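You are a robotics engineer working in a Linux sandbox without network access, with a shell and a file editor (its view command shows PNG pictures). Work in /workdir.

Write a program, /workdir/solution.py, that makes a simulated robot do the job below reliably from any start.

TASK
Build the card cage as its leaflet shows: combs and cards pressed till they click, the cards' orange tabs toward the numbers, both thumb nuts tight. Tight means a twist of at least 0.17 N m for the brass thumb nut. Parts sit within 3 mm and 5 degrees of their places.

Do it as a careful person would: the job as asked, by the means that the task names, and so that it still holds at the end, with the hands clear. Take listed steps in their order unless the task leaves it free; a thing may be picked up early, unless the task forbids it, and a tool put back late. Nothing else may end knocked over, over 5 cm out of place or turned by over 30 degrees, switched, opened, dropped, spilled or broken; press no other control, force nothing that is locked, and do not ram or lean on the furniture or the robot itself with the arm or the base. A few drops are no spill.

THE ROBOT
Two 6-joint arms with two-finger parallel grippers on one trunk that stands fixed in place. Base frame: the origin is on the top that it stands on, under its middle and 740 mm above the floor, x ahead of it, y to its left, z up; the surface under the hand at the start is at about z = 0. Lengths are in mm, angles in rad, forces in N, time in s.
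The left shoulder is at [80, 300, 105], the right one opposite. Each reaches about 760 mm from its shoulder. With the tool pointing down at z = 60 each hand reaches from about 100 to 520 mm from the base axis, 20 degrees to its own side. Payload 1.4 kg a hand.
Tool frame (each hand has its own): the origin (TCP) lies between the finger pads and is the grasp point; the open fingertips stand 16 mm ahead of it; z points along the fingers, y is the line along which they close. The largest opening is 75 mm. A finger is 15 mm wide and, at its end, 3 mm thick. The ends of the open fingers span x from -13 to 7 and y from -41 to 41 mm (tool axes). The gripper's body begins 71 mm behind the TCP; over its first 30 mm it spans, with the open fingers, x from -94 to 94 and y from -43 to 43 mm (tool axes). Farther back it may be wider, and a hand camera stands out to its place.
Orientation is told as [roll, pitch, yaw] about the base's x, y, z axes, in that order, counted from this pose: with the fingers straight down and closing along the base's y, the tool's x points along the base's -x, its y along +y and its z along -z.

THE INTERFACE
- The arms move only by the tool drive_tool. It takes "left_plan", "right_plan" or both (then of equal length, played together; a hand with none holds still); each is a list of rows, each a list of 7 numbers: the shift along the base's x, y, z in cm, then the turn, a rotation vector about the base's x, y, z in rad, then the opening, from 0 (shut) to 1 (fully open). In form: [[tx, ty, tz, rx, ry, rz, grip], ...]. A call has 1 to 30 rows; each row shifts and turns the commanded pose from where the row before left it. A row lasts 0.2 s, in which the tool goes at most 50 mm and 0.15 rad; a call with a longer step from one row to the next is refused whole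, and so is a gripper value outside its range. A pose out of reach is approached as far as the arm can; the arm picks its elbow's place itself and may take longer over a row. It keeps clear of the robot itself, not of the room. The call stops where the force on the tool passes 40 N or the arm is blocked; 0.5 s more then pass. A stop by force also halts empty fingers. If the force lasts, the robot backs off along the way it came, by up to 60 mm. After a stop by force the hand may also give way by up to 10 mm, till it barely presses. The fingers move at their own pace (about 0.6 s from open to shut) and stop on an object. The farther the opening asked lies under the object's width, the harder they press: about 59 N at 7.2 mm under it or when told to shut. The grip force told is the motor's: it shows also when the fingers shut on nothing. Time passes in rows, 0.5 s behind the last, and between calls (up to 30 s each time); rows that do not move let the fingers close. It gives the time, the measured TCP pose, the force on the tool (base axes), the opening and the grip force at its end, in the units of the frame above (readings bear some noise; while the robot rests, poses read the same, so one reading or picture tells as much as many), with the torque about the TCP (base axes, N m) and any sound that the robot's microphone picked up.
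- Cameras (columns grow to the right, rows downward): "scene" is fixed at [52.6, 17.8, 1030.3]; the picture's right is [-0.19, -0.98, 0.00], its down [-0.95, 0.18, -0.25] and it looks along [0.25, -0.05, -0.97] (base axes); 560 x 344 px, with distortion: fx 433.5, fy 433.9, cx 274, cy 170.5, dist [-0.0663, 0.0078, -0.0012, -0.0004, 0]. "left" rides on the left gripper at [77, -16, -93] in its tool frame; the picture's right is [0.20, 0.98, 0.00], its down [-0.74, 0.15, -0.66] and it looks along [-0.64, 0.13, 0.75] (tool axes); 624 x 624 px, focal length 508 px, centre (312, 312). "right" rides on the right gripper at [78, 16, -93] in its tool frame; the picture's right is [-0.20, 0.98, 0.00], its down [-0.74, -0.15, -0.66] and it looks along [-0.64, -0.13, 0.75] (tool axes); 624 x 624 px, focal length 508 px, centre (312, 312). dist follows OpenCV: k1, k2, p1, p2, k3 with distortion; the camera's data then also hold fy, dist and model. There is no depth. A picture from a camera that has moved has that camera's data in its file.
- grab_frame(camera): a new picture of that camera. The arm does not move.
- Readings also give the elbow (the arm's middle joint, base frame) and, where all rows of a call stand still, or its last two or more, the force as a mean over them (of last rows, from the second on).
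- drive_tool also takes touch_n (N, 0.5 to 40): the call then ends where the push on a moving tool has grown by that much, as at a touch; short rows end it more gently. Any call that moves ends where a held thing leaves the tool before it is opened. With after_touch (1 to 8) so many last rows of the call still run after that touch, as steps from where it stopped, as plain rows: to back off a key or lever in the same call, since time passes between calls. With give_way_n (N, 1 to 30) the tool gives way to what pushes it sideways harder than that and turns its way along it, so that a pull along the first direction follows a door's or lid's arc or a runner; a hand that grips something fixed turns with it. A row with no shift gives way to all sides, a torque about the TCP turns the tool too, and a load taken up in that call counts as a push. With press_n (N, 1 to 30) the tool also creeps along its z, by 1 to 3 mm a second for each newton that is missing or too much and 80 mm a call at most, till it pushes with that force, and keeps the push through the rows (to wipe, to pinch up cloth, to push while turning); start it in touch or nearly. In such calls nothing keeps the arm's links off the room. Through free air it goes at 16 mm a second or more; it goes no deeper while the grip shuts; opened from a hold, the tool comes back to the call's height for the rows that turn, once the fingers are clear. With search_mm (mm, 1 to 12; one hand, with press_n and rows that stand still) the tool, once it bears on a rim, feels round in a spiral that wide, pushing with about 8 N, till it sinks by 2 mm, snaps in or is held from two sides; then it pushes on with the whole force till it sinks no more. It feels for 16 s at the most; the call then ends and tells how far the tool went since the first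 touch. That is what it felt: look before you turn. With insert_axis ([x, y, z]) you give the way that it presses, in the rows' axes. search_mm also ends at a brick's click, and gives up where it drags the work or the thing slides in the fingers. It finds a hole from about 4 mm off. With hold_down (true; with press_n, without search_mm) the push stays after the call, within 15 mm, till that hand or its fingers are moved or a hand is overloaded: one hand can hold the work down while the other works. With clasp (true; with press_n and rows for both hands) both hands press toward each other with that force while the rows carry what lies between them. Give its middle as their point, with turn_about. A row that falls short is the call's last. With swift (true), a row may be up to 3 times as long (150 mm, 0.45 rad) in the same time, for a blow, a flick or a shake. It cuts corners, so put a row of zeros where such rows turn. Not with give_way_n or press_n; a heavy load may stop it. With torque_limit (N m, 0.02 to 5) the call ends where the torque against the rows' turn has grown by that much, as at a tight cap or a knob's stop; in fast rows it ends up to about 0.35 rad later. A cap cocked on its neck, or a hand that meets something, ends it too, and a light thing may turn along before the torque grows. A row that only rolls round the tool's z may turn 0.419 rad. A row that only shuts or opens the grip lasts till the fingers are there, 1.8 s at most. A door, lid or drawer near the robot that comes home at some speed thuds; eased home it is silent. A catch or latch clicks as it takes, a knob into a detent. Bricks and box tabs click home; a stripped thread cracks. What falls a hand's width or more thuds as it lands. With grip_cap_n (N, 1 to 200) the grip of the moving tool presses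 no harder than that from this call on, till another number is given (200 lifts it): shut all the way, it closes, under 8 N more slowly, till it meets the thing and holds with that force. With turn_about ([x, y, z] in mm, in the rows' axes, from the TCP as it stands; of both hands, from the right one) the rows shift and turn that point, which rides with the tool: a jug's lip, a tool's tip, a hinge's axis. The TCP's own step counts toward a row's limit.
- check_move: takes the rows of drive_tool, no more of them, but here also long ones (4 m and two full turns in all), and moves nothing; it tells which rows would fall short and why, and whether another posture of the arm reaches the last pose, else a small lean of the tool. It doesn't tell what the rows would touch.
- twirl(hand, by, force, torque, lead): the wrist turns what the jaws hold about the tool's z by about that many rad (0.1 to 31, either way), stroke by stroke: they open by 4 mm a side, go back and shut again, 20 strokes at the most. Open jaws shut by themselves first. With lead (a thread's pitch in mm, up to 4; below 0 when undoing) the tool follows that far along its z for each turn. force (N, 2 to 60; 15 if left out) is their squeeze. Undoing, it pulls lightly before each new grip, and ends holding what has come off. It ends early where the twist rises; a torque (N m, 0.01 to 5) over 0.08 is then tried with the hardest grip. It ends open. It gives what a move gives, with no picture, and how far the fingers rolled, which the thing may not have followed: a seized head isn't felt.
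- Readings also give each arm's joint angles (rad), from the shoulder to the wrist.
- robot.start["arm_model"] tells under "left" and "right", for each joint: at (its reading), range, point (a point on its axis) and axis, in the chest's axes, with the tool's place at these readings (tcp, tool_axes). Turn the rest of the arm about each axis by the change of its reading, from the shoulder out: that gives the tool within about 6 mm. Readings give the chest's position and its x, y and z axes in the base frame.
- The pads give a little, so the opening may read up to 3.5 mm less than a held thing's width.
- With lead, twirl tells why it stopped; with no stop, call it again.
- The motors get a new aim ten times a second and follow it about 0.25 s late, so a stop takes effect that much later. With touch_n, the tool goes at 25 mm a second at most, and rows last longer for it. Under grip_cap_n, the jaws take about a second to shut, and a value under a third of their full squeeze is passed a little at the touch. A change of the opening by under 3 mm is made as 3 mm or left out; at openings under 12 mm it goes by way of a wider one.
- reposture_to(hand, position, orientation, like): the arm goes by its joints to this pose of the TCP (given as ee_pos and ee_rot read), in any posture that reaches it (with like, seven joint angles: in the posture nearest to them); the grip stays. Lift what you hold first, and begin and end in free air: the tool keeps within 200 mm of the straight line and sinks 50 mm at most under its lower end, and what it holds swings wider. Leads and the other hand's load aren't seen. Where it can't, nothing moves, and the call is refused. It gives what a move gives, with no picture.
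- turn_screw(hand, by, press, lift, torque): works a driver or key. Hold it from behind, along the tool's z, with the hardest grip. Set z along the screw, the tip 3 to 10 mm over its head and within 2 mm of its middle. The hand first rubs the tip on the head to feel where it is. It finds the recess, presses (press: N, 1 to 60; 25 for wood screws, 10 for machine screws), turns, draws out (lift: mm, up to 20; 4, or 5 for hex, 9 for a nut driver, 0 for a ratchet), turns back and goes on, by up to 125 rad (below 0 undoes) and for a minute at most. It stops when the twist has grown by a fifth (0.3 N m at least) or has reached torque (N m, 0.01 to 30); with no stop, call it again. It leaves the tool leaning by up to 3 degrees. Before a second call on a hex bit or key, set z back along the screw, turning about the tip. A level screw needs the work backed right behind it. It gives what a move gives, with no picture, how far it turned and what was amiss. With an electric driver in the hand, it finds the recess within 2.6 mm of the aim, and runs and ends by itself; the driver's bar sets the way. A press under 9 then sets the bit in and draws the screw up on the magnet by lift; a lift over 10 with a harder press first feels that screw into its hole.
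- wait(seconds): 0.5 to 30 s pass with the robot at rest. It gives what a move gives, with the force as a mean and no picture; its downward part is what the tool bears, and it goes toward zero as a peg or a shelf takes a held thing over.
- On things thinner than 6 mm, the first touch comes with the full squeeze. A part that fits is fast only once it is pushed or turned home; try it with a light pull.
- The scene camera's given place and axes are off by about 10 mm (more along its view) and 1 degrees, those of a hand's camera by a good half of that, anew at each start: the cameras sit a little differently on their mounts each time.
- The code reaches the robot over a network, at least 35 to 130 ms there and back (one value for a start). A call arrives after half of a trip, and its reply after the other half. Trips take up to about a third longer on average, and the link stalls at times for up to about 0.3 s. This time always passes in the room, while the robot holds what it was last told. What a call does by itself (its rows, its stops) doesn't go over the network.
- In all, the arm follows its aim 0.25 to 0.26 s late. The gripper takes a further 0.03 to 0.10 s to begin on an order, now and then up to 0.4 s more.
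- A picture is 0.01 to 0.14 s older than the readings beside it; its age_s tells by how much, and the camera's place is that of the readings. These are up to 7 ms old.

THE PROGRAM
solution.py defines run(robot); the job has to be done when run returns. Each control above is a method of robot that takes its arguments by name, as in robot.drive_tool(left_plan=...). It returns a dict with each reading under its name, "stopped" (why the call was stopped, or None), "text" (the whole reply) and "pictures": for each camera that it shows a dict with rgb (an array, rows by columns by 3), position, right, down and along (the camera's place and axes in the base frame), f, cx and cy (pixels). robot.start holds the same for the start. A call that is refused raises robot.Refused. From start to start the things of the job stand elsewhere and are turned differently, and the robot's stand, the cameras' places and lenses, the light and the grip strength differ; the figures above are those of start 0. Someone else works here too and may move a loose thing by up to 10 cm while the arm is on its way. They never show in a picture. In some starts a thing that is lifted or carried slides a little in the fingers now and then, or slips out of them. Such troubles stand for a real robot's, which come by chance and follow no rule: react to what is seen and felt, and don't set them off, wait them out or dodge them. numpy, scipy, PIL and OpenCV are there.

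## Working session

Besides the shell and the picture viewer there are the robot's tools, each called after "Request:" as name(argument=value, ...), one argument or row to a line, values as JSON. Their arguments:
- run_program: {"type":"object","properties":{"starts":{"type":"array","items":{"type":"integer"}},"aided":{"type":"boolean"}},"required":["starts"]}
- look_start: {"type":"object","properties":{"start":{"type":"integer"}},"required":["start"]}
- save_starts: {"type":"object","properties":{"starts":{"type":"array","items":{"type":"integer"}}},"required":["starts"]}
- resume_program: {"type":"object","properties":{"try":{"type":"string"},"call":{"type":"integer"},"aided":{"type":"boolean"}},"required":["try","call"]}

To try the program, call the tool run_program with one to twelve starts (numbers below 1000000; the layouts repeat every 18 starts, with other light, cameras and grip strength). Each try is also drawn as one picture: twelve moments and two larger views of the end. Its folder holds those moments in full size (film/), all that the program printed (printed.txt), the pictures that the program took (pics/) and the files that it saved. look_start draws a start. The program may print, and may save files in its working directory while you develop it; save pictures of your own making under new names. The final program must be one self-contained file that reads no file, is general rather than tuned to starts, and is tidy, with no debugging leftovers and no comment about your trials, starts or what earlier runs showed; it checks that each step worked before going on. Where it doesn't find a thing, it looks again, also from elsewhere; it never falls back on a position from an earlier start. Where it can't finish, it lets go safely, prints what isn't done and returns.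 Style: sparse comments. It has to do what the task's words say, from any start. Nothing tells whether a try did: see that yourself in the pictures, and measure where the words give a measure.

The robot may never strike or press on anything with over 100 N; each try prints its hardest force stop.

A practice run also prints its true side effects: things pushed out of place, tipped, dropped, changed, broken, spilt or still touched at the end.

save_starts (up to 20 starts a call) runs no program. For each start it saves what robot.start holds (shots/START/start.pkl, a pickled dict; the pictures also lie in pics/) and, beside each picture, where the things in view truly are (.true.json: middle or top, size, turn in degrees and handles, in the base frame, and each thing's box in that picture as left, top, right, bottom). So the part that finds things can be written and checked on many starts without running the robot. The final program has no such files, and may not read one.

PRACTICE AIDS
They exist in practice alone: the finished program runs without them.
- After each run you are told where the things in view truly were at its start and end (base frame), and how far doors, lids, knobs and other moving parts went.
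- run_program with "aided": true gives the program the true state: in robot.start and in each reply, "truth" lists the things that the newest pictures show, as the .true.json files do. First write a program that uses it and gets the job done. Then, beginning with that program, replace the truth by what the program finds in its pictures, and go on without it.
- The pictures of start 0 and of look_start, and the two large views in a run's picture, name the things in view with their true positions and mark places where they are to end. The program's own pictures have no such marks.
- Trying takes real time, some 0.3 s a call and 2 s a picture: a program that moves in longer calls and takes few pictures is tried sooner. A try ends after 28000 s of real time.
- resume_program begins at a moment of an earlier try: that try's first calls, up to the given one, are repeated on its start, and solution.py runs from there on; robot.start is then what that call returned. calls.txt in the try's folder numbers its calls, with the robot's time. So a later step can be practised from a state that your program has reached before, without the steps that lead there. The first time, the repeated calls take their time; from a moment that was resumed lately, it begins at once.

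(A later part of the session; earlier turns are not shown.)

```bash
cd /workdir && cat lib/j_survey.py lib/k_plan.py
```

```text
# ---------------------------------------------------------------- getting to know the room

PLAINNESS = ('bar', 'red card', 'green card', 'yellow card', 'blue card', 'pillar', 'nut', 'black card', 'comb',
             'white card')


def learn_camera(arm):
    """Finds the camera's white and its place on the hand."""
    views = []
    for turn in (0, .45, .9):
        q = ik(arm.side, T(DOWN, [220, 300 * SIGN[arm.side], 140]))
        arm.move(np.r_[-turn * SIGN[arm.side], q[1:]])
        views.append(arm.look())
    arm.white = table_white(views)
    arm.find_mount([view.picture for view in views])
    arm.park()


def spot_cage(view, near):
    """The share of the cage's outline that a view shows at the likeliest place, and that place."""
    plan = Plan([view], near[:2] - (200, 300), near[:2] + (200, 300), [])
    fits = [search(CAGE, M @ T(p=[0, k * PITCH, 0]), spread(25, .06), view, [])
            for score, M in plan.candidates(BOARD_TOP, T(p=[0, 0, BOARD]), np.arange(-6, 7) * .08, 2)
            for k in (0, 2, -2) if score > .1]
    fit = max(fits, key=lambda fit: 3 * fit.found - 2 * max(fit.count, 150), default=None)
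    if not fit or fit.found < 100:
        return 0, None
    ray = fit.M[:3, 3] - view.eye
    return fit.share, T(Rz(gap(fit.M, T())[5]), view.eye + ray * (BOARD - view.eye[2]) / ray[2])


def find_cage(cell):
    """Finds the cage in a view that holds all of it, as its slots are easily miscounted."""
    outskirts = box((-60, 0, 60), (-140, 0, 140), [0])
    for y, arm in itertools.product((-140, 60, -300, 260), cell.arms[::-1]):
        M, views = T(p=[390, y, BOARD]), []
        while len(views) < 3 and (view := cell.glance(arm, at(M, outskirts), 400, views)):
            views.append(view)
            share, M = spot_cage(view, M[:3, 3])
            if share < .55:
                break
            if share > .9 - .05 * len(views) and cell.shown(view.C, at(M, outskirts * .85), view.covers).mean() > .75:
                cell.cage = Thing('cage', CAGE, M)
                cell.forget(FRAME, spread([25, 25, .3], [.001, .001, .1]))
                if cell.sight(view, cell.cage, share - .05, 100):
                    cell.add(cell.cage)
                    return arm
                cell.cage = None
    raise Trouble('the cage is not to be seen')


def calibrate(cell, arm):
    """Learns an arm's errors from views of the cage."""
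    views = []
    for _ in range(9):
        view = cell.glance(arm, at(cell.cage.M, box((-50, 0, 50), np.arange(-2, 3) * 55, [13])), 240, views)
        views += [view] if view else []
        anchored = [view for view in views if view.anchor is not None]
        if len(anchored) == 5:
            break
    return anchored


def patch(cell, x=(-400, 240), y=(-365, 485)):
    """Corners of a patch of the table, given from the cage's middle."""
    middle = cell.cage.M[:2, 3]
    return np.maximum(middle + (x[0], y[0]), (20, -900)), middle + (x[1], y[1])


def find_leaflet(cell, views):
    for times in (2, 4):
        cell.scan(*patch(cell, (60, 140), (-340, 340)), times, views)
        plan = Plan(views, *patch(cell, (50, 220), (-365, 400)), cell.scenery())
        score, M = plan.candidates(LEAFLET_FOOT, T(), np.arange(-20, 21) * .015, 1)[0]
        if score > .35:
            cell.add(Thing('leaflet', LEAFLET, M @ T(p=[85, 0, 0])))
            cell.unseen.pop()
            return


def variants(thing, M):
    """Poses that are easily mistaken for M."""
    if thing.kind is COMBS:
        over = [M @ T(Rx(PI), [0, 0, 35.2])] if M[2, 2] < .5 else []
        return [M @ T(p=[0, y, 0]) for y in (14, -14, 28, -28)] + over
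    if thing.kind is BARS:
        level = T(Rz(np.arctan2(-M[0, 1], M[1, 1])), at(M, BAR.middle))
        return [level @ T(Ry(roll)) @ T(p=-BAR.middle) for roll in (0, .25, -.25, .5, -.5)]
    return [M @ T(Rz(PI))] if thing.kind is CARD_KIND else []


def find(cell, things, views, low, high):
    """Looks for things within a patch of the table, and gives those that it has not found."""
    plan, missing = Plan(views, low, high, cell.scenery()), []
    for thing in things:
        kind = thing.kind
        stand = [kind.stand] if kind.stand else []
        taken = [each.centre for each in cell.things if each.name == 'stand' and kind is RESTS]

        def tried(M):
            return refine(thing.shape, M, kind.doubt, views, cell.scenery() + [(shape, M) for shape in stand])

        options = [option for rest, angles in kind.rests
                   for option in plan.candidates(thing.shape, rest, angles, 3, taken)]
        fits = [tried(M) for score, M in options if score > max(.15, .65 * max(map(first, options)))]
        for share, M in sorted(fits, key=first, reverse=True)[:1 + (kind is COMBS)]:
            fits += map(tried, variants(thing, M) if share > .25 else [])
        share, M = max(fits, key=first, default=(0, None))
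        if share > (.6 if kind is RESTS else .47):
            thing.M = M
            new = [thing] + [Thing('stand', shape, M) for shape in stand]
            plan.cover([(each.shape, each.M) for each in map(cell.add, new)])
        else:
            missing.append(thing)
    return missing


def levelled(shape, M):
    """The two poses next to M in which a shape lies or stands squarely."""
    axes = sorted(M[:3, :3].T * np.sign(M[2, :3, None] + 1e-9), key=lambda axis: -axis[2])[:2]
    return [pivot(Rotation.align_vectors(UP, axis)[0].as_matrix(), at(M, shape.middle)) @ M for axis in axes]


def hunt(cell, part, views, low, high, levels=np.arange(2, 135, 4)):
    """How well the likeliest pose of a part fits some views, and that pose; the part may lie in any way."""
    shape = part.shape

    def tried(score, M, doubt=.08):
        share, M = refine(shape, M, spread(4, [doubt, doubt, .08]), views, cell.scenery(part))
        return share * np.sqrt(score / options[0][0]), M, score

    options = Plan(views, low, high, cell.scenery(part)).poses(shape, levels, 10) if views else []
    options = [(score, M) for score, M in options
               if (np.abs(at(M, shape.middle)[:2] - (low + high) / 2) < (high - low) / 2 + 15).all()]
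    fits = []
    for score, M in options:
        if score > max(map(first, fits), default=0) ** 2 * options[0][0] and score > 0:
            fits.append(tried(score, M))
    if not fits:
        return 0, None
    _, M, score = max(fits, key=first)
    fits += [tried(score, N, .02) for N in levelled(shape, M)]
    M = max(fits, key=first)[1]
    turned = [Rx(PI)] * (part.kind in (COMBS, NUTS)) + [Ry(PI / 2)] * (part.kind in (COMBS, BARS))
    fits += [tried(score, M @ pivot(R, shape.middle)) for R in turned]
    fits += [tried(score, max(fits, key=first)[1] @ T(p=[0, y, 0])) for y in (14, -14) * (part.kind is COMBS)]
    quality, M, _ = max(fits, key=first)
    return quality, M @ pivot(Ry(PI), shape.middle) if part.kind is BARS and M[2, 2] < 0 else M


def explore(cell):
    """Calibrates the arms and finds everything; gives the parts."""
    for arm in cell.arms:
        arm.park()
    for arm in cell.arms:
        learn_camera(arm)
    arm = find_cage(cell)
    views = calibrate(cell, arm)
    cell.add(Thing('bench', BENCH, cell.cage.M))
    cell.unseen[1:] = [block((cell.cage.M[0, 3] + 62, 900), (-900, 900), (0, 275))]
    views += calibrate(cell, arm.other)
    cell.fix_frame()
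    for view in views:
        D = cell.cage.M @ inv(view.anchor)
        view.C, view.covers = D @ view.C, [(shape, D @ M) for shape, M in view.covers]
    cell.things[-1].M = cell.cage.M
    find_leaflet(cell, views)
    parts = [Thing(name, shape, kind=kind) for name, shape, kind, _ in STEPS]
    missing = [Thing('tray', TRAY, kind=TRAYS)] + sorted(parts, key=lambda part: PLAINNESS.index(part.name))
    missing += [Thing('rest', REST, kind=RESTS) for _ in range(2)]
    for times in (3, 5, 8):
        missing = find(cell, missing, cell.scan(*patch(cell), times, views), *patch(cell))
        if not set(missing) & set(parts):
            break
    del cell.unseen[0]
    return parts


# ---------------------------------------------------------------- planning holds

# An arm with its tool's pose G in a part's frame. The fingers open by `spare` beyond the part's width, and come
# in at G @ askew where they cannot come in squarely.
Hold = collections.namedtuple('Hold', 'cost arm G width spare askew', defaults=[np.eye(4)])
Way = collections.namedtuple('Way', 'cost first meeting last')
APPROACH, LIFT, HAND_OVER = 45, 40, 3.
EDGEWISE = 50  # a wider grip holds a card by its edges
FINGERTIP = np.array([.5, 0, 16])
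PAD = box(np.linspace(-5, 6, 6), [0], np.arange(18.5, 4, -1))


def back(tool, by):
    return moved(tool, -by * tool[:3, 2])


def lean(tool):
    return np.arccos(np.clip(-tool[2, 2], -1, 1))


def ease(arm, poses, least=.03):
    """The cost and the postures of some tool poses; None if one is out of reach."""
    qs = []
    for M in poses:
        qs.append(arm.solve(M))
        if leeway(qs[-1]) < least:
            return None
    return .03 / (min(map(leeway, qs)) + .02) + .1 * qs[0][5] ** 2 + .3 * qs[0][4] ** 2, qs


def tightness(room):
    return 4 / max(room, .1) ** 1.2


def room_for(arm, part, qs, width):
    return arm.clearance(qs, width, ignore=[part], other=(PARK[arm.other.side], 75))[:, 0].min()


def best_hold(arm, part, M, grasp, rise, spares, askew=np.eye(4)):
    """The best way for an arm to hold a part at M by a grasp, under any of the part's likenesses; or None."""
    options, best = [], None
    for like in part.kind.likes:
        tool = M @ like @ grasp.G @ askew
        if tool[2, 2] < -.3 and (way := ease(arm, [tool, moved(tool, rise * UP), back(tool, APPROACH)])):
            shunned = sum(ramp(norm(gap(tool, M) / (60, 60, 60, 1, 1, 1)), 1.2, .3) for by, M in part.misses if by is arm)
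            options.append((way[0] + 1.5 * shunned, way[1], like @ grasp.G))
    for cost, qs, G in sorted(options, key=first):
        for spare in spares:
            if best and best.cost <= cost + tightness(spare / 2 + 1):
                break
            balls = carried(M @ G @ askew, hand_balls(grasp.width + spare))
            if (balls[:, 2] - balls[:, 3]).min() > .2 and room_for(arm, part, qs[:1], grasp.width + spare) > 1:
                room = room_for(arm, part, [*qs, (qs[0] + qs[2]) / 2], grasp.width + spare)
                room = min(room, *(room_for(arm, part, qs[:1], grasp.width + k * spare) + 2 for k in (0, .5)))
                berth = arm.berth(qs[0], grasp.width + spare, (PARK[arm.other.side], 75))
                total = cost + tightness(min(room, spare / 2 + 1)) + 1.5 * ramp(berth, 36, 8)
                if room > 1 and (not best or total < best.cost):
                    best = Hold(total, arm, G, grasp.width, spare, askew)
    return best and best._replace(cost=best.cost + grasp.cost)


def stand_of(cell, part):
    return next((thing for thing in cell.things if thing.name == 'stand' and norm(gap(thing.M, part.M)[:3]) < 10), None)


def rise(cell, part):
    """How far a part has to be lifted to be free."""
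    x, y, z = np.abs(at(inv(cell.cage.M), part.M[:3, 3]))
    pinned = part.kind is PILLARS and x < 5 and abs(y - STUD_Y) < 5
    return max(LIFT, (STUD_TOP + 12 - z) * pinned)


def bite(shape, G, width):
    """How far both pads reach over the faces that they are to hold."""
    reaches = []
    for side in (Y, -Y):
        touch, foul = (shape.contains(at(G, PAD + side * (width / 2 + beyond))) for beyond in (-.6, 1.5))
        if foul.any() or not touch.any() or abs(PAD[touch, 0].mean() - FINGERTIP[0]) > 3:
            return -np.inf
        reaches.append(FINGERTIP[2] - PAD[touch, 2].min())
    return min(reaches)


def improvised(part, count):
    """Grasps varied at random, each with a skew; the soundest first."""
    bases, options = [*part.kind.grasps, *part.kind.makeshifts], []
    for k in RNG.integers(len(bases), size=count):
        cost, G, width = bases[k]
        slide, depth, pitch, skew = RNG.normal(0, (14, 9, .4, .4)) * RNG.random(4) ** (1, 1, .5, .7)
        G = G @ T(p=[slide, 0, -abs(depth)]) @ pivot(Ry(pitch), FINGERTIP)
        askew = pivot(Rx(skew), np.array([0, -np.sign(skew) * width / 2, 13]))
        if abs(skew) < .7 and any((part.M @ like @ G @ askew)[2, 2] < -.3 for like in part.kind.likes):
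            reach = bite(part.shape, G, width) + 6 * (width > EDGEWISE)
            cost += 1.5 * pitch ** 2 + 5 * skew ** 2 + 6 * ramp(reach, 10, 3) ** 2 + RNG.random() * (.2 + len(part.misses))
            if reach > 4:
                options.append((Grasp(cost, G @ askew, width), np.eye(4)) if width > EDGEWISE else (Grasp(cost, G, width), askew))
    return sorted(options, key=lambda option: option[0].cost)


def ways_to_take(cell, part, effort=1):
    """Holds by which a part can be picked up, the best first; where no usual one is good, it improvises."""
    def holds(grasp, askew=np.eye(4)):
        spares = [spare for spare in (24, 14, 11, 8) if 25 * abs(askew[2, 1]) + 5 < spare < 75 - grasp.width]
        return filter(None, (best_hold(arm, part, part.M, grasp, height, spares, askew) for arm in cell.arms))

    options, height, loose = list(part.kind.grasps), rise(cell, part), not stand_of(cell, part)
    if loose:
        options += part.kind.makeshifts
        options += [grasp for grasp in part.kind.skims if at(part.M @ grasp.G, box([0], (-30, 30), [16]))[:, 2].max() < 8]
    ways = [hold for grasp in options for hold in holds(grasp)]
    if loose and min(map(first, ways), default=np.inf) > 2.5 - .5 * len(part.misses):
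        for grasp, askew in improvised(part, effort * 12000 // len(part.kind.likes)):
            if len(ways) < 20 or grasp.cost < sorted(map(first, ways))[10]:
                ways += holds(grasp, askew)
    return sorted(ways, key=first)[:60]


def paths_out(cell, part):
    """Paths, as shifts, along which a fallen part can slide to roomy places; the most promising first."""
    steps = np.arange(-32, 33) * 8.
    shifts = box(steps, steps, [0])
    points = at(part.M, np.vstack([part.shape.balls[::3, :3], part.shape.skin[0][::3]]))
    loose = [thing for thing in cell.things if thing.kind is NUTS and not thing.done]
    boxes, nuts = cell.boxes([part, *loose]), [(nut.M @ M, half) for nut in loose if nut is not part for M, half in NUT.bulk]

    def rooms(points, boxes):
        return np.array([box_distances(np.c_[point + shifts, np.full(len(shifts), 3)], boxes) for point in points])

    def rubs(boxes):
        room = rooms(points + 4 * UP, boxes)
        return np.maximum(np.minimum(room[:, [len(shifts) // 2]], 0) - room - .5, 0).max(0)

    room = rooms(np.minimum(points, [np.inf, np.inf, 4]), boxes + nuts).min(0)
    toll = 1 + 6 * rubs(boxes) + (.4 * rubs(nuts) if nuts else 0) + ramp(room, 15, 0)
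    toll += sum(40 * ramp(norm((part.centre + shifts - snag)[:, :2]), 16, 8) for snag in part.snags)
    links = cKDTree(shifts).sparse_distance_matrix(cKDTree(shifts), 12).tocsr().multiply(toll * RNG.uniform(.8, 1.2, len(toll)))
    costs, before = dijkstra(links, indices=len(shifts) // 2, return_predecessors=True)
    costs += 600 * ramp(room, 4, -4) - 5 * np.minimum(room, 30) + 1e4 * (norm(shifts) < 20)
    costs += 600 * ramp(rooms([part.centre * (1, 1, 0) + 130 * UP], boxes)[0], 70, 30)
    reach = norm(np.abs(part.centre + shifts)[:, :2] - (80, 300))
    costs += 5 * np.maximum(np.abs(reach - 310) - 90, 0)
    for _ in range(50):
        path = [costs.argmin()]
        costs[norm(shifts - shifts[path[0]]) < 20] = np.inf
        for _ in range(100):
            path += [before[path[-1]]] * int(before[path[-1]] >= 0)
        yield shifts[path[::-1]]


def way_to_drag(cell, part):
    """An arm and the tool poses through which its shut fingers, pressed on a part, draw it into the open; or None."""
    def promise(path):
        M, flat = part.M, min((rest @ like for rest in part.kind.lies for like in part.kind.likes),
                              key=lambda N: -N[2, :3] @ part.M[2, :3])
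        flat = T(Rz(gap(M, flat)[5])) @ flat
        part.M = moved(flat, (part.centre + path[-1] - at(flat, part.shape.middle)) * (1, 1, 0))
        cost, part.M = min(map(first, ways_to_take(cell, part, 0)), default=9), M
        return cost < 3

    paths, starts, options = list(paths_out(cell, part)), [], []
    path = next(filter(promise, paths), paths[0])
    for point in at(part.M, RNG.permutation(part.shape.skin[0])[:20]):
        spot = point + (part.centre - point) * min(1, .1 + 12 / norm(part.centre - point)) - 8 * unit(path[2]) + 200 * UP
        drop, covered = (cast(things, spot, -UP[None])[0][0] for things in ([(part.shape, part.M)], cell.scenery(part)))
        for arm in cell.arms * 70 * int(drop < covered):
            turn, tilt, roll = RNG.uniform((-PI, 0, -PI), (PI, .95, PI))
            tool = T(Rz(turn) @ DOWN @ Ry(tilt) @ Rz(roll), spot - (drop - 3) * UP) @ T(p=-FINGERTIP)
            if (way := ease(arm, [tool, moved(tool, LIFT * UP)])) and (room := room_for(arm, part, way[1], 0)) > 1:
                cost = way[0] + lean(tool) + tightness(room) + .02 * norm((spot - part.centre)[:2]) / (1 + len(part.snags))
                starts.append((cost + .3 * len(part.snags) * RNG.random(), arm, tool))
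    for cost, arm, tool in sorted(starts, key=first)[:80]:
        def free(M):
            way = ease(arm, [M, moved(M, LIFT * UP)])
            return way and room_for(arm, part, way[1], 0) > 1

        tools = list(itertools.takewhile(free, (moved(tool, shift) for shift in path)))
        options += [(cost - 8 * len(tools) / len(path), arm, tools)] * (len(tools) > 2)
        if len(tools) == len(path):
            break
    return min(options, key=first)[1:] if options else None


@functools.cache
def meeting_poses(side):
    places = RNG.uniform((170, -150, 150), (340, 150, 320), (8000, 3))
    poses = map(T, Rotation.random(8000, RNG).as_matrix(), places)
    return [(slack, M) for M in poses if (slack := leeway(ik(side, M))) > .12]


def meeting(part, giver, taker):
    """A posture of the giver in which the other arm can take a part over, and that arm's hold; or None."""
    def hand(hold, G, away):
        return carried(back(G, away), hand_balls(hold.width + 20))

    def apart(G, stages):
        return min(ball_distance(hand(giver, giver.G, a), hand(taker, G, b)) for a, b in stages)

    options = [(apart(G, [(0, 0)]), G) for G in (like @ taker.G for like in part.kind.likes)]
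    for room, G in sorted(options, key=first, reverse=True)[:2]:
        if room < 7 or apart(G, [(0, 20), (0, APPROACH), (20, 0), (APPROACH, 0)]) < 7:
            continue
        step = inv(giver.G) @ G
        ranked = [(min(slack, theirs) - .15 * (M @ step @ taker.arm.mount)[2, 2] + .3 * len(part.misses) * RNG.random(), M)
                  for slack, M in meeting_poses(giver.arm.side) if (theirs := leeway(ik(taker.arm.side, M @ step))) > .1]
        for _, M in sorted(ranked, key=first, reverse=True)[:20]:
            mine, theirs = (ease(hold.arm, [N, back(N, APPROACH)], .1) for hold, N in ((giver, M), (taker, M @ step)))
            if not mine or not theirs:
                continue
            a, b = mine[1][0], theirs[1][0]
            alone = giver.arm.clearance(mine[1], giver.width, (part.shape, giver.G), [part], (PARK[taker.arm.side], 75))
            rooms = [taker.arm.clearance(theirs[1], taker.width + 20, None, [part], (a, giver.width), 60).min(),
                     giver.arm.clearance(mine[1], giver.width + 20, None, [part], (b, taker.width), 60).min()]
            if alone.min() > 20 and min(rooms) > 6:
                return a, taker._replace(G=G, spare=20)
    return None


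def first_holds(cell, part):
    arm = cell.holder(part)
    return [arm.hold._replace(cost=0, G=arm.G)] if arm else ways_to_take(cell, part)


def plan(cell, part, starts, goal):
    """The cheapest way of a part from one of some holds to a pose, with at most two hand-overs; or None."""
    def ending(arm, grasp):
        return best_hold(arm, part, goal, grasp, part.kind.stages[0][0] + 10, (12, 7))

    def met(a, b):
        key = a.arm, id(a.G), id(b.G)
        if key not in known:
            known[key] = meeting(part, a, b)
        return known[key]

    known = {}
    ways = [(a.cost + b.cost, [a, b]) for a in starts if (b := ending(a.arm, Grasp(0, a.G, a.width)))]
    if starts and min(map(first, ways), default=np.inf) > HAND_OVER + starts[0].cost:
        ends = sorted(filter(None, (ending(arm, grasp) for arm in cell.arms for grasp in part.kind.grasps)), key=first)
        ways += [(a.cost + HAND_OVER + b.cost, [a, b, b]) for a in starts for b in ends if a.arm is not b.arm]
        for arm in cell.arms:
            ways += [(a.cost + 2 * HAND_OVER + grasp.cost + b.cost, [a, Hold(0, arm.other, *grasp[1:], 20), b, b])
                     for a in [a for a in starts if a.arm is arm][:12] for grasp in part.kind.grasps
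                     for b in [b for b in ends if b.arm is arm][:12]]
    for cost, holds in sorted(ways, key=first):
        if all(met(a, b) for a, b in zip(holds[:-2], holds[1:])):
            return Way(cost, holds[0], met(*holds[:2]) if len(holds) > 2 else None, holds[-1])
    return None


def free_places(cell, part, rests):
    """Poses for a part that rests on the bare table in one of some ways, the roomiest and handiest first."""
    boxes = cell.boxes([part])
    poses = [T(Rz(turn), spot) @ rest for spot in box(np.arange(160, 350, 20), np.arange(-300, 200, 20), [0])
             for rest in rests for turn in ([0] if part.kind is NUTS else turns(4))]
    rooms = [box_distances(carried(M, part.shape.balls[::3]), boxes).min() for M in poses]
    ranked = [(.1 * norm(M[:2, 3] - (270, -100)) - min(room, 45), M) for M, room in zip(poses, rooms) if room > 12]
    return [M for _, M in sorted(ranked, key=first)[:60]]


def hemmed_in(cell, part):
    """Whether a part would be hard to pick up beside the built cage."""
    things = cell.things
    cell.things = [thing for thing in things if thing.kind in (None, TRAYS, RESTS, NUTS)]
    cell.things += [Thing(name, shape, cell.cage.M @ seat) for name, shape, kind, seat in STEPS if kind is not NUTS]
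    cost = min(map(first, ways_to_take(cell, part)), default=np.inf)
    cell.things = things
    return cost


def turning_holds(cell, nut):
    """The holds, all round a nut on its stud, through which one arm can best turn it clockwise."""
    options = []
    for arm, grasp in itertools.product(cell.arms, NUTS.grasps):
        holds = []
        for turn in -turns(48):
            G = T(Rz(turn)) @ grasp.G
            way = ease(arm, [nut.M @ G, moved(nut.M @ G, 8 * UP), back(nut.M @ G, 25)], .07)
            free = way and room_for(arm, nut, way[1][:1], grasp.width + 12) > 2
            holds.append(Hold(way[0] + grasp.cost, arm, G, grasp.width, 12) if free else None)
        for k, n in itertools.product(range(48), (4, 6, 8, 11, 14, 17)):
            run = (holds + holds)[k:k + n]
            if all(run) and ease(arm, [back(nut.M @ run[0].G, APPROACH)]):
                options.append((np.mean([hold.cost for hold in run]) + 10 / n, run))
    if not options:
        raise Trouble('no arm can turn it')
    return min(options, key=first)[1]
```

```bash
cd /workdir && cat lib/l_handle.py; sed -n 225,245p lib/g_arm.py
```

```text
# ---------------------------------------------------------------- handling parts

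IN_HAND = spread([2.5, .7, 2.5], [.02, .04, .02])
SLID = spread([9, 1, 7], [.03, .15, .03])
AT_REST = spread([3, 3, 1.5], [.02, .02, .03])
CREEP = spread([.4, .1, .4], [.002, .005, .002])


def watch(cell, *arms):
    """Looks at the part in work with some arms' cameras; tells whether any saw it."""
    return any([cell.sight(cell.observe(arm), cell.part) for arm in arms])


def tally(shape, M, views, others):
    """How many points of a shape's outline some views show about M, and how many they miss."""
    fits = [Fit(shape, M, CAMERA_DOUBT, [view], others, (9, 5, 3)) for view in views]
    return sum(fit.found for fit in fits), sum(fit.count - fit.found for fit in fits)


def better(shape, M, rivals, views, others):
    """The one of some rival poses in which a shape shows clearly better than at M; or None."""
    found, missed = tally(shape, M, views, others)
    merit, M = max(((np.subtract(*tally(shape, N, views, others)), N) for N in rivals), key=first)
    return M if merit > max(found - missed, 0) + max(12, .25 * (found + missed)) else None


def slid_to(shape, M, tool, views, others):
    """Where a held shape shows clearly better than at M, having slid or swung between the pads; or None."""
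    found, missed = tally(shape, M, views, others)
    if found > 3 * missed + 10:
        return None
    closing, axes = tool[:3, 1], np.kron(np.eye(2), tool[:3, :3])
    starts = [moved(M, by * unit(closing * closing[2] - UP)) for by in (0, 10, 20, 30)]
    starts += [pivot(rotv(by * closing), at(tool, FINGERTIP / 2)) @ M for by in (.25, -.25, .5, -.5)]
    poses = [refine(shape, N, axes @ spread([4, .7, 4], [.02, .1, .02]) @ axes.T, views, others)[1] for N in starts]
    return better(shape, M, poses, views, others)


def lose(cell, part):
    for arm in cell.arms:
        arm.held = None
    cell.things.remove(part)
    cell.part = None
    raise Trouble('the %s is not where it was' % part.name)


def inspect(cell, points, arms):
    """Close views of some points, from several sides."""
    middle, views = points.mean(0), []
    for arm in sorted(arms, key=lambda arm: -middle[1] * SIGN[arm.side]):
        while len(views) < 3 and (view := cell.glance(arm, points, 140 + norm(points - middle).max(), views)):
            views.append(view)
    return views


def seek(cell, part):
    """Looks for a part round its last known place, and then all over the table."""
    cell.things, cell.part = [thing for thing in cell.things if thing is not part], None
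    for arm in cell.arms:
        arm.park()
        arm.open(75)
    low, high = patch(cell, y=(-365, 420))
    rounds, views, best = [((low, high), 3), ((low, high), 5)], [], (0, None)
    size = norm(part.shape.high - part.shape.low) / 2

    def around(M, reach):
        middle = np.clip(at(M, part.shape.middle)[:2], low, high)
        return np.maximum(middle - reach, low), np.minimum(middle + reach, high)

    if part.M is not None:
        rounds = [(around(part.M, size + 70), 2), (around(part.M, size + 150), 3)] + rounds
    for k, (corners, times) in enumerate(rounds):
        quality, M = hunt(cell, part, cell.scan(*corners, times, views), *corners)
        if quality > .25:
            views += inspect(cell, at(M, part.shape.balls[::4, :3]), cell.arms)
            best = max(best, hunt(cell, part, views, *around(M, size + 40)), key=first)
        if best[0] > .66 - .08 * k:
            sunk = max(0, -at(best[1], part.shape.corners)[:, 2].min())
            part.M, part.fresh, part.doubtful = moved(best[1], sunk * UP), True, True
            return cell.add(part)
    raise Trouble('the %s is nowhere to be seen' % part.name)


def examine(cell, part):
    """Holds a part up before the other hand's camera, to find anew how it sits in the fingers."""
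    arm, part.doubtful = cell.holder(part), False
    arm.other.park()
    arm.other.open(75)
    arm.move(ik(arm.side, T(Rz(-.6 * SIGN[arm.side]) @ DOWN @ Ry(-.6), [250, 110 * SIGN[arm.side], 230])))
    views = [cell.observe(arm), *inspect(cell, at(part.M, part.shape.balls[::4, :3]), [arm.other])]
    reach = norm(part.shape.high - part.shape.low) / 2 + 25
    low, high = part.centre - reach, part.centre + reach
    quality, M = hunt(cell, part, views, low[:2], high[:2], np.arange(low[2], high[2], 4))
    pads = np.array([[*at(arm.tool, FINGERTIP / 2), 0]])
    if quality > .5 and box_distances(pads, [(M @ N, half) for N, half in part.shape.bulk]) < 12:
        if better(part.shape, part.M, [M], views, cell.scenery(part)) is not None:
            relabel(arm, inv(M) @ arm.tool)
    cell.focus(part, IN_HAND)
    locate(cell, arm)


def drag(cell, part):
    """Presses shut fingers on a fallen part and draws it toward the open table; tells whether there was a way to."""
    way = None if stand_of(cell, part) else way_to_drag(cell, part)
    if not way:
        return False
    arm, tools = way
    arm.other.park()
    arm.open(0)
    arm.move(arm.solve(moved(tools[0], LIFT * UP)))
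    planned = part.centre
    cell.focus(part, AT_REST)
    watch(cell, arm)
    tools = [moved(tool, part.centre - planned) for tool in tools]
    arm.glide(moved(tools[0], 10 * UP))
    arm.settle(moved(tools[0], 10 * UP))
    if arm.glide(moved(tools[0], -10 * UP), 2, touch_n=5)['stopped']:
        for _ in range(2):
            arm.push(8, at(arm.tool, FINGERTIP))
    height, swept = gap(arm.tool, tools[0])[2], []
    for tool in tools[3::3] + tools[-1:] * 2:
        stopped = arm.glide(moved(tool, height * UP), 5, touch_n=16)['stopped']
        swept.append(moved(part.M, gap(arm.tool, tools[0])[:3] * (1, 1, 0)))
        if stopped:
            break
    for _ in range(3):
        arm.push(0, at(arm.tool, FINGERTIP))
    arm.glide(moved(arm.tool, LIFT * UP))
    boxes = [(M @ N, half) for M in swept for N, half in part.shape.bulk]
    shifted = [part] + [thing for thing in cell.things if thing.kind is NUTS and thing is not part and not thing.done
                        and box_distances(np.array([[*thing.centre, 0]]), boxes) < 18]
    course = [part.centre + gap(tool, tools[0])[:3] for tool in tools]
    part.M, part.misses = swept[len(swept) // 2], []
    for thing in shifted:
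        seek(cell, thing)
    part.snags += course[norm(course - part.centre).argmin() + 2:][:1]
    return True


def gripping(arm, hold):
    return max(.2, hold.width - 5) < arm.width < hold.width + 5


def check_grip(cell, arm):
    if not gripping(arm, arm.hold):
        lose(cell, arm.held)


def locate(cell, *eyes):
    """Finds anew how a held part sits between the fingers."""
    part, arm = cell.part, cell.holder(cell.part)
    check_grip(cell, arm)
    cell.cov[PART, PART] += CREEP
    views = [cell.observe(eye) for eye in eyes]
    if (M := slid_to(part.shape, part.M, arm.tool, views, cell.scenery(part))) is not None:
        relabel(arm, inv(M) @ arm.tool)
        cell.focus(part, IN_HAND)
    if any([cell.sight(view, part) for view in views]):
        return True
    cell.focus(part, IN_HAND)
    return any([cell.sight(view, part) for view in views])


def reach_for(cell, part, hold):
    """Brings open fingers round a part, guided by their camera, and shuts them."""
    arm, stand, planned = hold.arm, stand_of(cell, part), part.M

    def goal(away=0):
        return back(part.M @ hold.G @ hold.askew, away)

    part.misses.append((arm, goal()))
    arm.open(hold.width + hold.spare)
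    arm.move(arm.solve(goal(APPROACH)))
    if cell.holder(part):
        cell.forget(arm.slack, spread(4, .012))
    else:
        cell.focus(part, AT_REST)
    trusted, part.fresh = part.fresh or cell.holder(part), False
    if not (watch(cell, arm) or trusted) or not cell.holder(part) and norm(gap(part.M, planned)[:3]) > 12:
        lose(cell, part)
    if stand:
        stand.M = part.M
    arm.glide(goal(18))
    arm.settle(goal(18))
    watch(cell, arm)
    arm.settle(goal(18), 1)
    if arm.glide(goal(1.5), 4, touch_n=12)['stopped'] and gap(goal(), arm.tool)[:3] @ arm.tool[:3, 2] > 4:
        raise Trouble('the fingers met something')
    arm.settle(goal(), 1, tries=2)
    if hold.width > EDGEWISE and arm.glide(goal(-8), 1.5, touch_n=6)['stopped']:
        for _ in range(2):
            arm.push(6, at(arm.tool, FINGERTIP))
    arm.shut(25 if hold.width > EDGEWISE else 200)


def seize(cell, part, hold):
    arm = hold.arm
    arm.other.park()
    reach_for(cell, part, hold)
    if not gripping(arm, hold):
        lose(cell, part)
    deeper = at(inv(part.M @ hold.G), arm.tool[:3, 3])[2] * (hold.width > EDGEWISE)
    arm.held, arm.hold, arm.G, part.home = part, hold, hold.G @ T(p=deeper * UP), part.M
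    cell.focus(part, IN_HAND)


def take(cell, part, hold):
    arm, height = hold.arm, rise(cell, part)
    seize(cell, part, hold)
    part.clicked = False
    arm.glide(moved(arm.tool, 12 * UP), 3)
    arm.glide(moved(arm.tool, (height - 12) * UP))
    locate(cell, arm)
    part.misses, part.snags = [], []


def let_go(arm, spare):
    arm.held = None
    arm.open(arm.hold.width + spare)
    withdraw(arm, APPROACH)


def withdraw(arm, by):
    """Backs the fingers off as far as the arm can, up to some length."""
    for length in (by, by * .7, by * .4):
        if ease(arm, [back(arm.tool, length)], -.02):
            arm.glide(back(arm.tool, 10), 3)
            arm.glide(back(arm.tool, length - 10))
            return


def hand_over(cell, part, q, hold):
    giver, taker = cell.holder(part), hold.arm
    taker.park()
    giver.move(q)
    locate(cell, giver)
    reach_for(cell, part, hold)
    if not gripping(taker, hold):
        raise Trouble('the other hand missed the %s' % part.name)
    taker.held, taker.hold, taker.G, part.misses = part, hold, hold.G, []
    let_go(giver, 20)
    giver.park()
    cell.focus(part, IN_HAND)
    locate(cell, taker)


def relabel(arm, G):
    """Counts a held part as the likeness of itself that G holds."""
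    arm.G, arm.held.M = G, arm.tool @ inv(G)


def relax(arm, force=3):
    """Leaves just a light, straight push on a held part."""
    for _ in range(4):
        arm.push(force, arm.held.centre)
        if norm(arm.force - force * UP) < 5:
            break


def set_down(cell, part, preferred=()):
    """Puts a part on the open table, picking it up first if need be: in a steady pose, or else as it comes."""
    def ending(hold, place):
        return best_hold(hold.arm, part, place, Grasp(0, hold.G, hold.width), LIFT, (14, 8))

    starts = (first_holds(cell, part) or ways_to_take(cell, part, len(part.kind.likes)))[:4]
    if not starts:
        raise Trouble('no hand gets at the %s' % part.name)
    steady = [*preferred, *free_places(cell, part, part.kind.lies)]
    if not cell.holder(part):
        take(cell, part, next((hold for place in steady for hold in starts if ending(hold, place)), starts[0]))
    hold, = first_holds(cell, part)
    arm, M = hold.arm, T(DOWN @ Ry(-.2)) @ inv(hold.G)
    lowest = min(at(M, part.shape.corners)[:, 2].min(), -19)
    rough = free_places(cell, part, [moved(M, -at(M, part.shape.middle) * (1, 1, 0) - lowest * UP)])
    for k, place in enumerate(steady + rough):
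        if end := ending(hold, place):
            break
    else:
        raise Trouble('no place for the %s' % part.name)
    relabel(arm, end.G)
    arm.move(arm.solve(moved(place, 30 * UP) @ arm.G))
    locate(cell, arm)
    arm.settle(moved(place, 20 * UP) @ arm.G)
    arm.glide(moved(place, -3 * UP) @ arm.G, 3, touch_n=7)
    relax(arm)
    let_go(arm, end.spare)
    part.M, part.hemmed = T(place[:3, :3], [*part.M[:2, 3], place[2, 3]]), None
    if k >= len(steady):
        seek(cell, part)


def fetch(cell, part, goal):
    """Gets a part into a hand that can put it at a goal; gives that arm."""
    for _ in range(10):
        arm = cell.holder(part)
        if arm and part.doubtful:
            examine(cell, part)
        starts = first_holds(cell, part)
        if not arm and min(map(first, starts), default=np.inf) > 6 - 1.5 * len(part.misses) and drag(cell, part):
            continue
        way = plan(cell, part, starts, goal)
        if not way:
            set_down(cell, part)
        elif not arm:
            take(cell, part, way.first)
        elif way.meeting:
            hand_over(cell, part, *way.meeting)
        else:
            relabel(arm, way.last.G)
            arm.hold = way.last
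            return arm
    raise Trouble('no hold on the %s will do' % part.name)


def recover(cell):
    """Frees both hands after a mishap."""
    for arm in cell.arms:
        if arm.held and not gripping(arm, arm.hold):
            with contextlib.suppress(Trouble):
                lose(cell, arm.held)
    for arm in sorted(cell.arms, key=lambda arm: bool(arm.held)):
        with contextlib.suppress(Trouble):
            if arm.held:
                arm.held.doubtful = True
                for _ in range(6):
                    if arm.clearance([arm.q], load=arm.load).min() < 10:
                        arm.glide(moved(arm.tool, 20 * UP), 4, touch_n=20)
            elif arm.clearance([arm.q]).min() < 12:
                if not arm.grip:
                    arm.open(arm.width + 10)
                withdraw(arm, APPROACH)


        raise NoWay('no free way')

    def move(self, goal):
        """Goes to a posture through free air."""
        for _ in range(3):
            way = self.route(goal)
            fine = np.array([way[0]] + [q for a, b in zip(way, way[1:]) for q in self.sweep(a, b, 4)])
            poses = [fk(self.side, q) for q in fine]
            steps = [max(norm(d[:3]) / 38, norm(d[3:]) / .125) for d in map(gap, poses[1:], poses)]
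            length = np.r_[0, np.cumsum(steps)]
            rows = np.arange(int(length[-1] + 2.5), 0, -1)
            pace = np.minimum(1, np.minimum(rows - 1, rows[::-1]) / 2.5 + .3)
            marks = np.cumsum(pace) / pace.sum() * length[-1]
            self.play(np.array([np.interp(marks, length, joint) for joint in fine.T]).T, free=True)
            if norm(self.q - goal) < .15:
                return
        raise Trouble('the arm does not get there')

    def park(self):
        if norm(self.q - PARK[self.side]) > .1:
            self.move(PARK[self.side])
```

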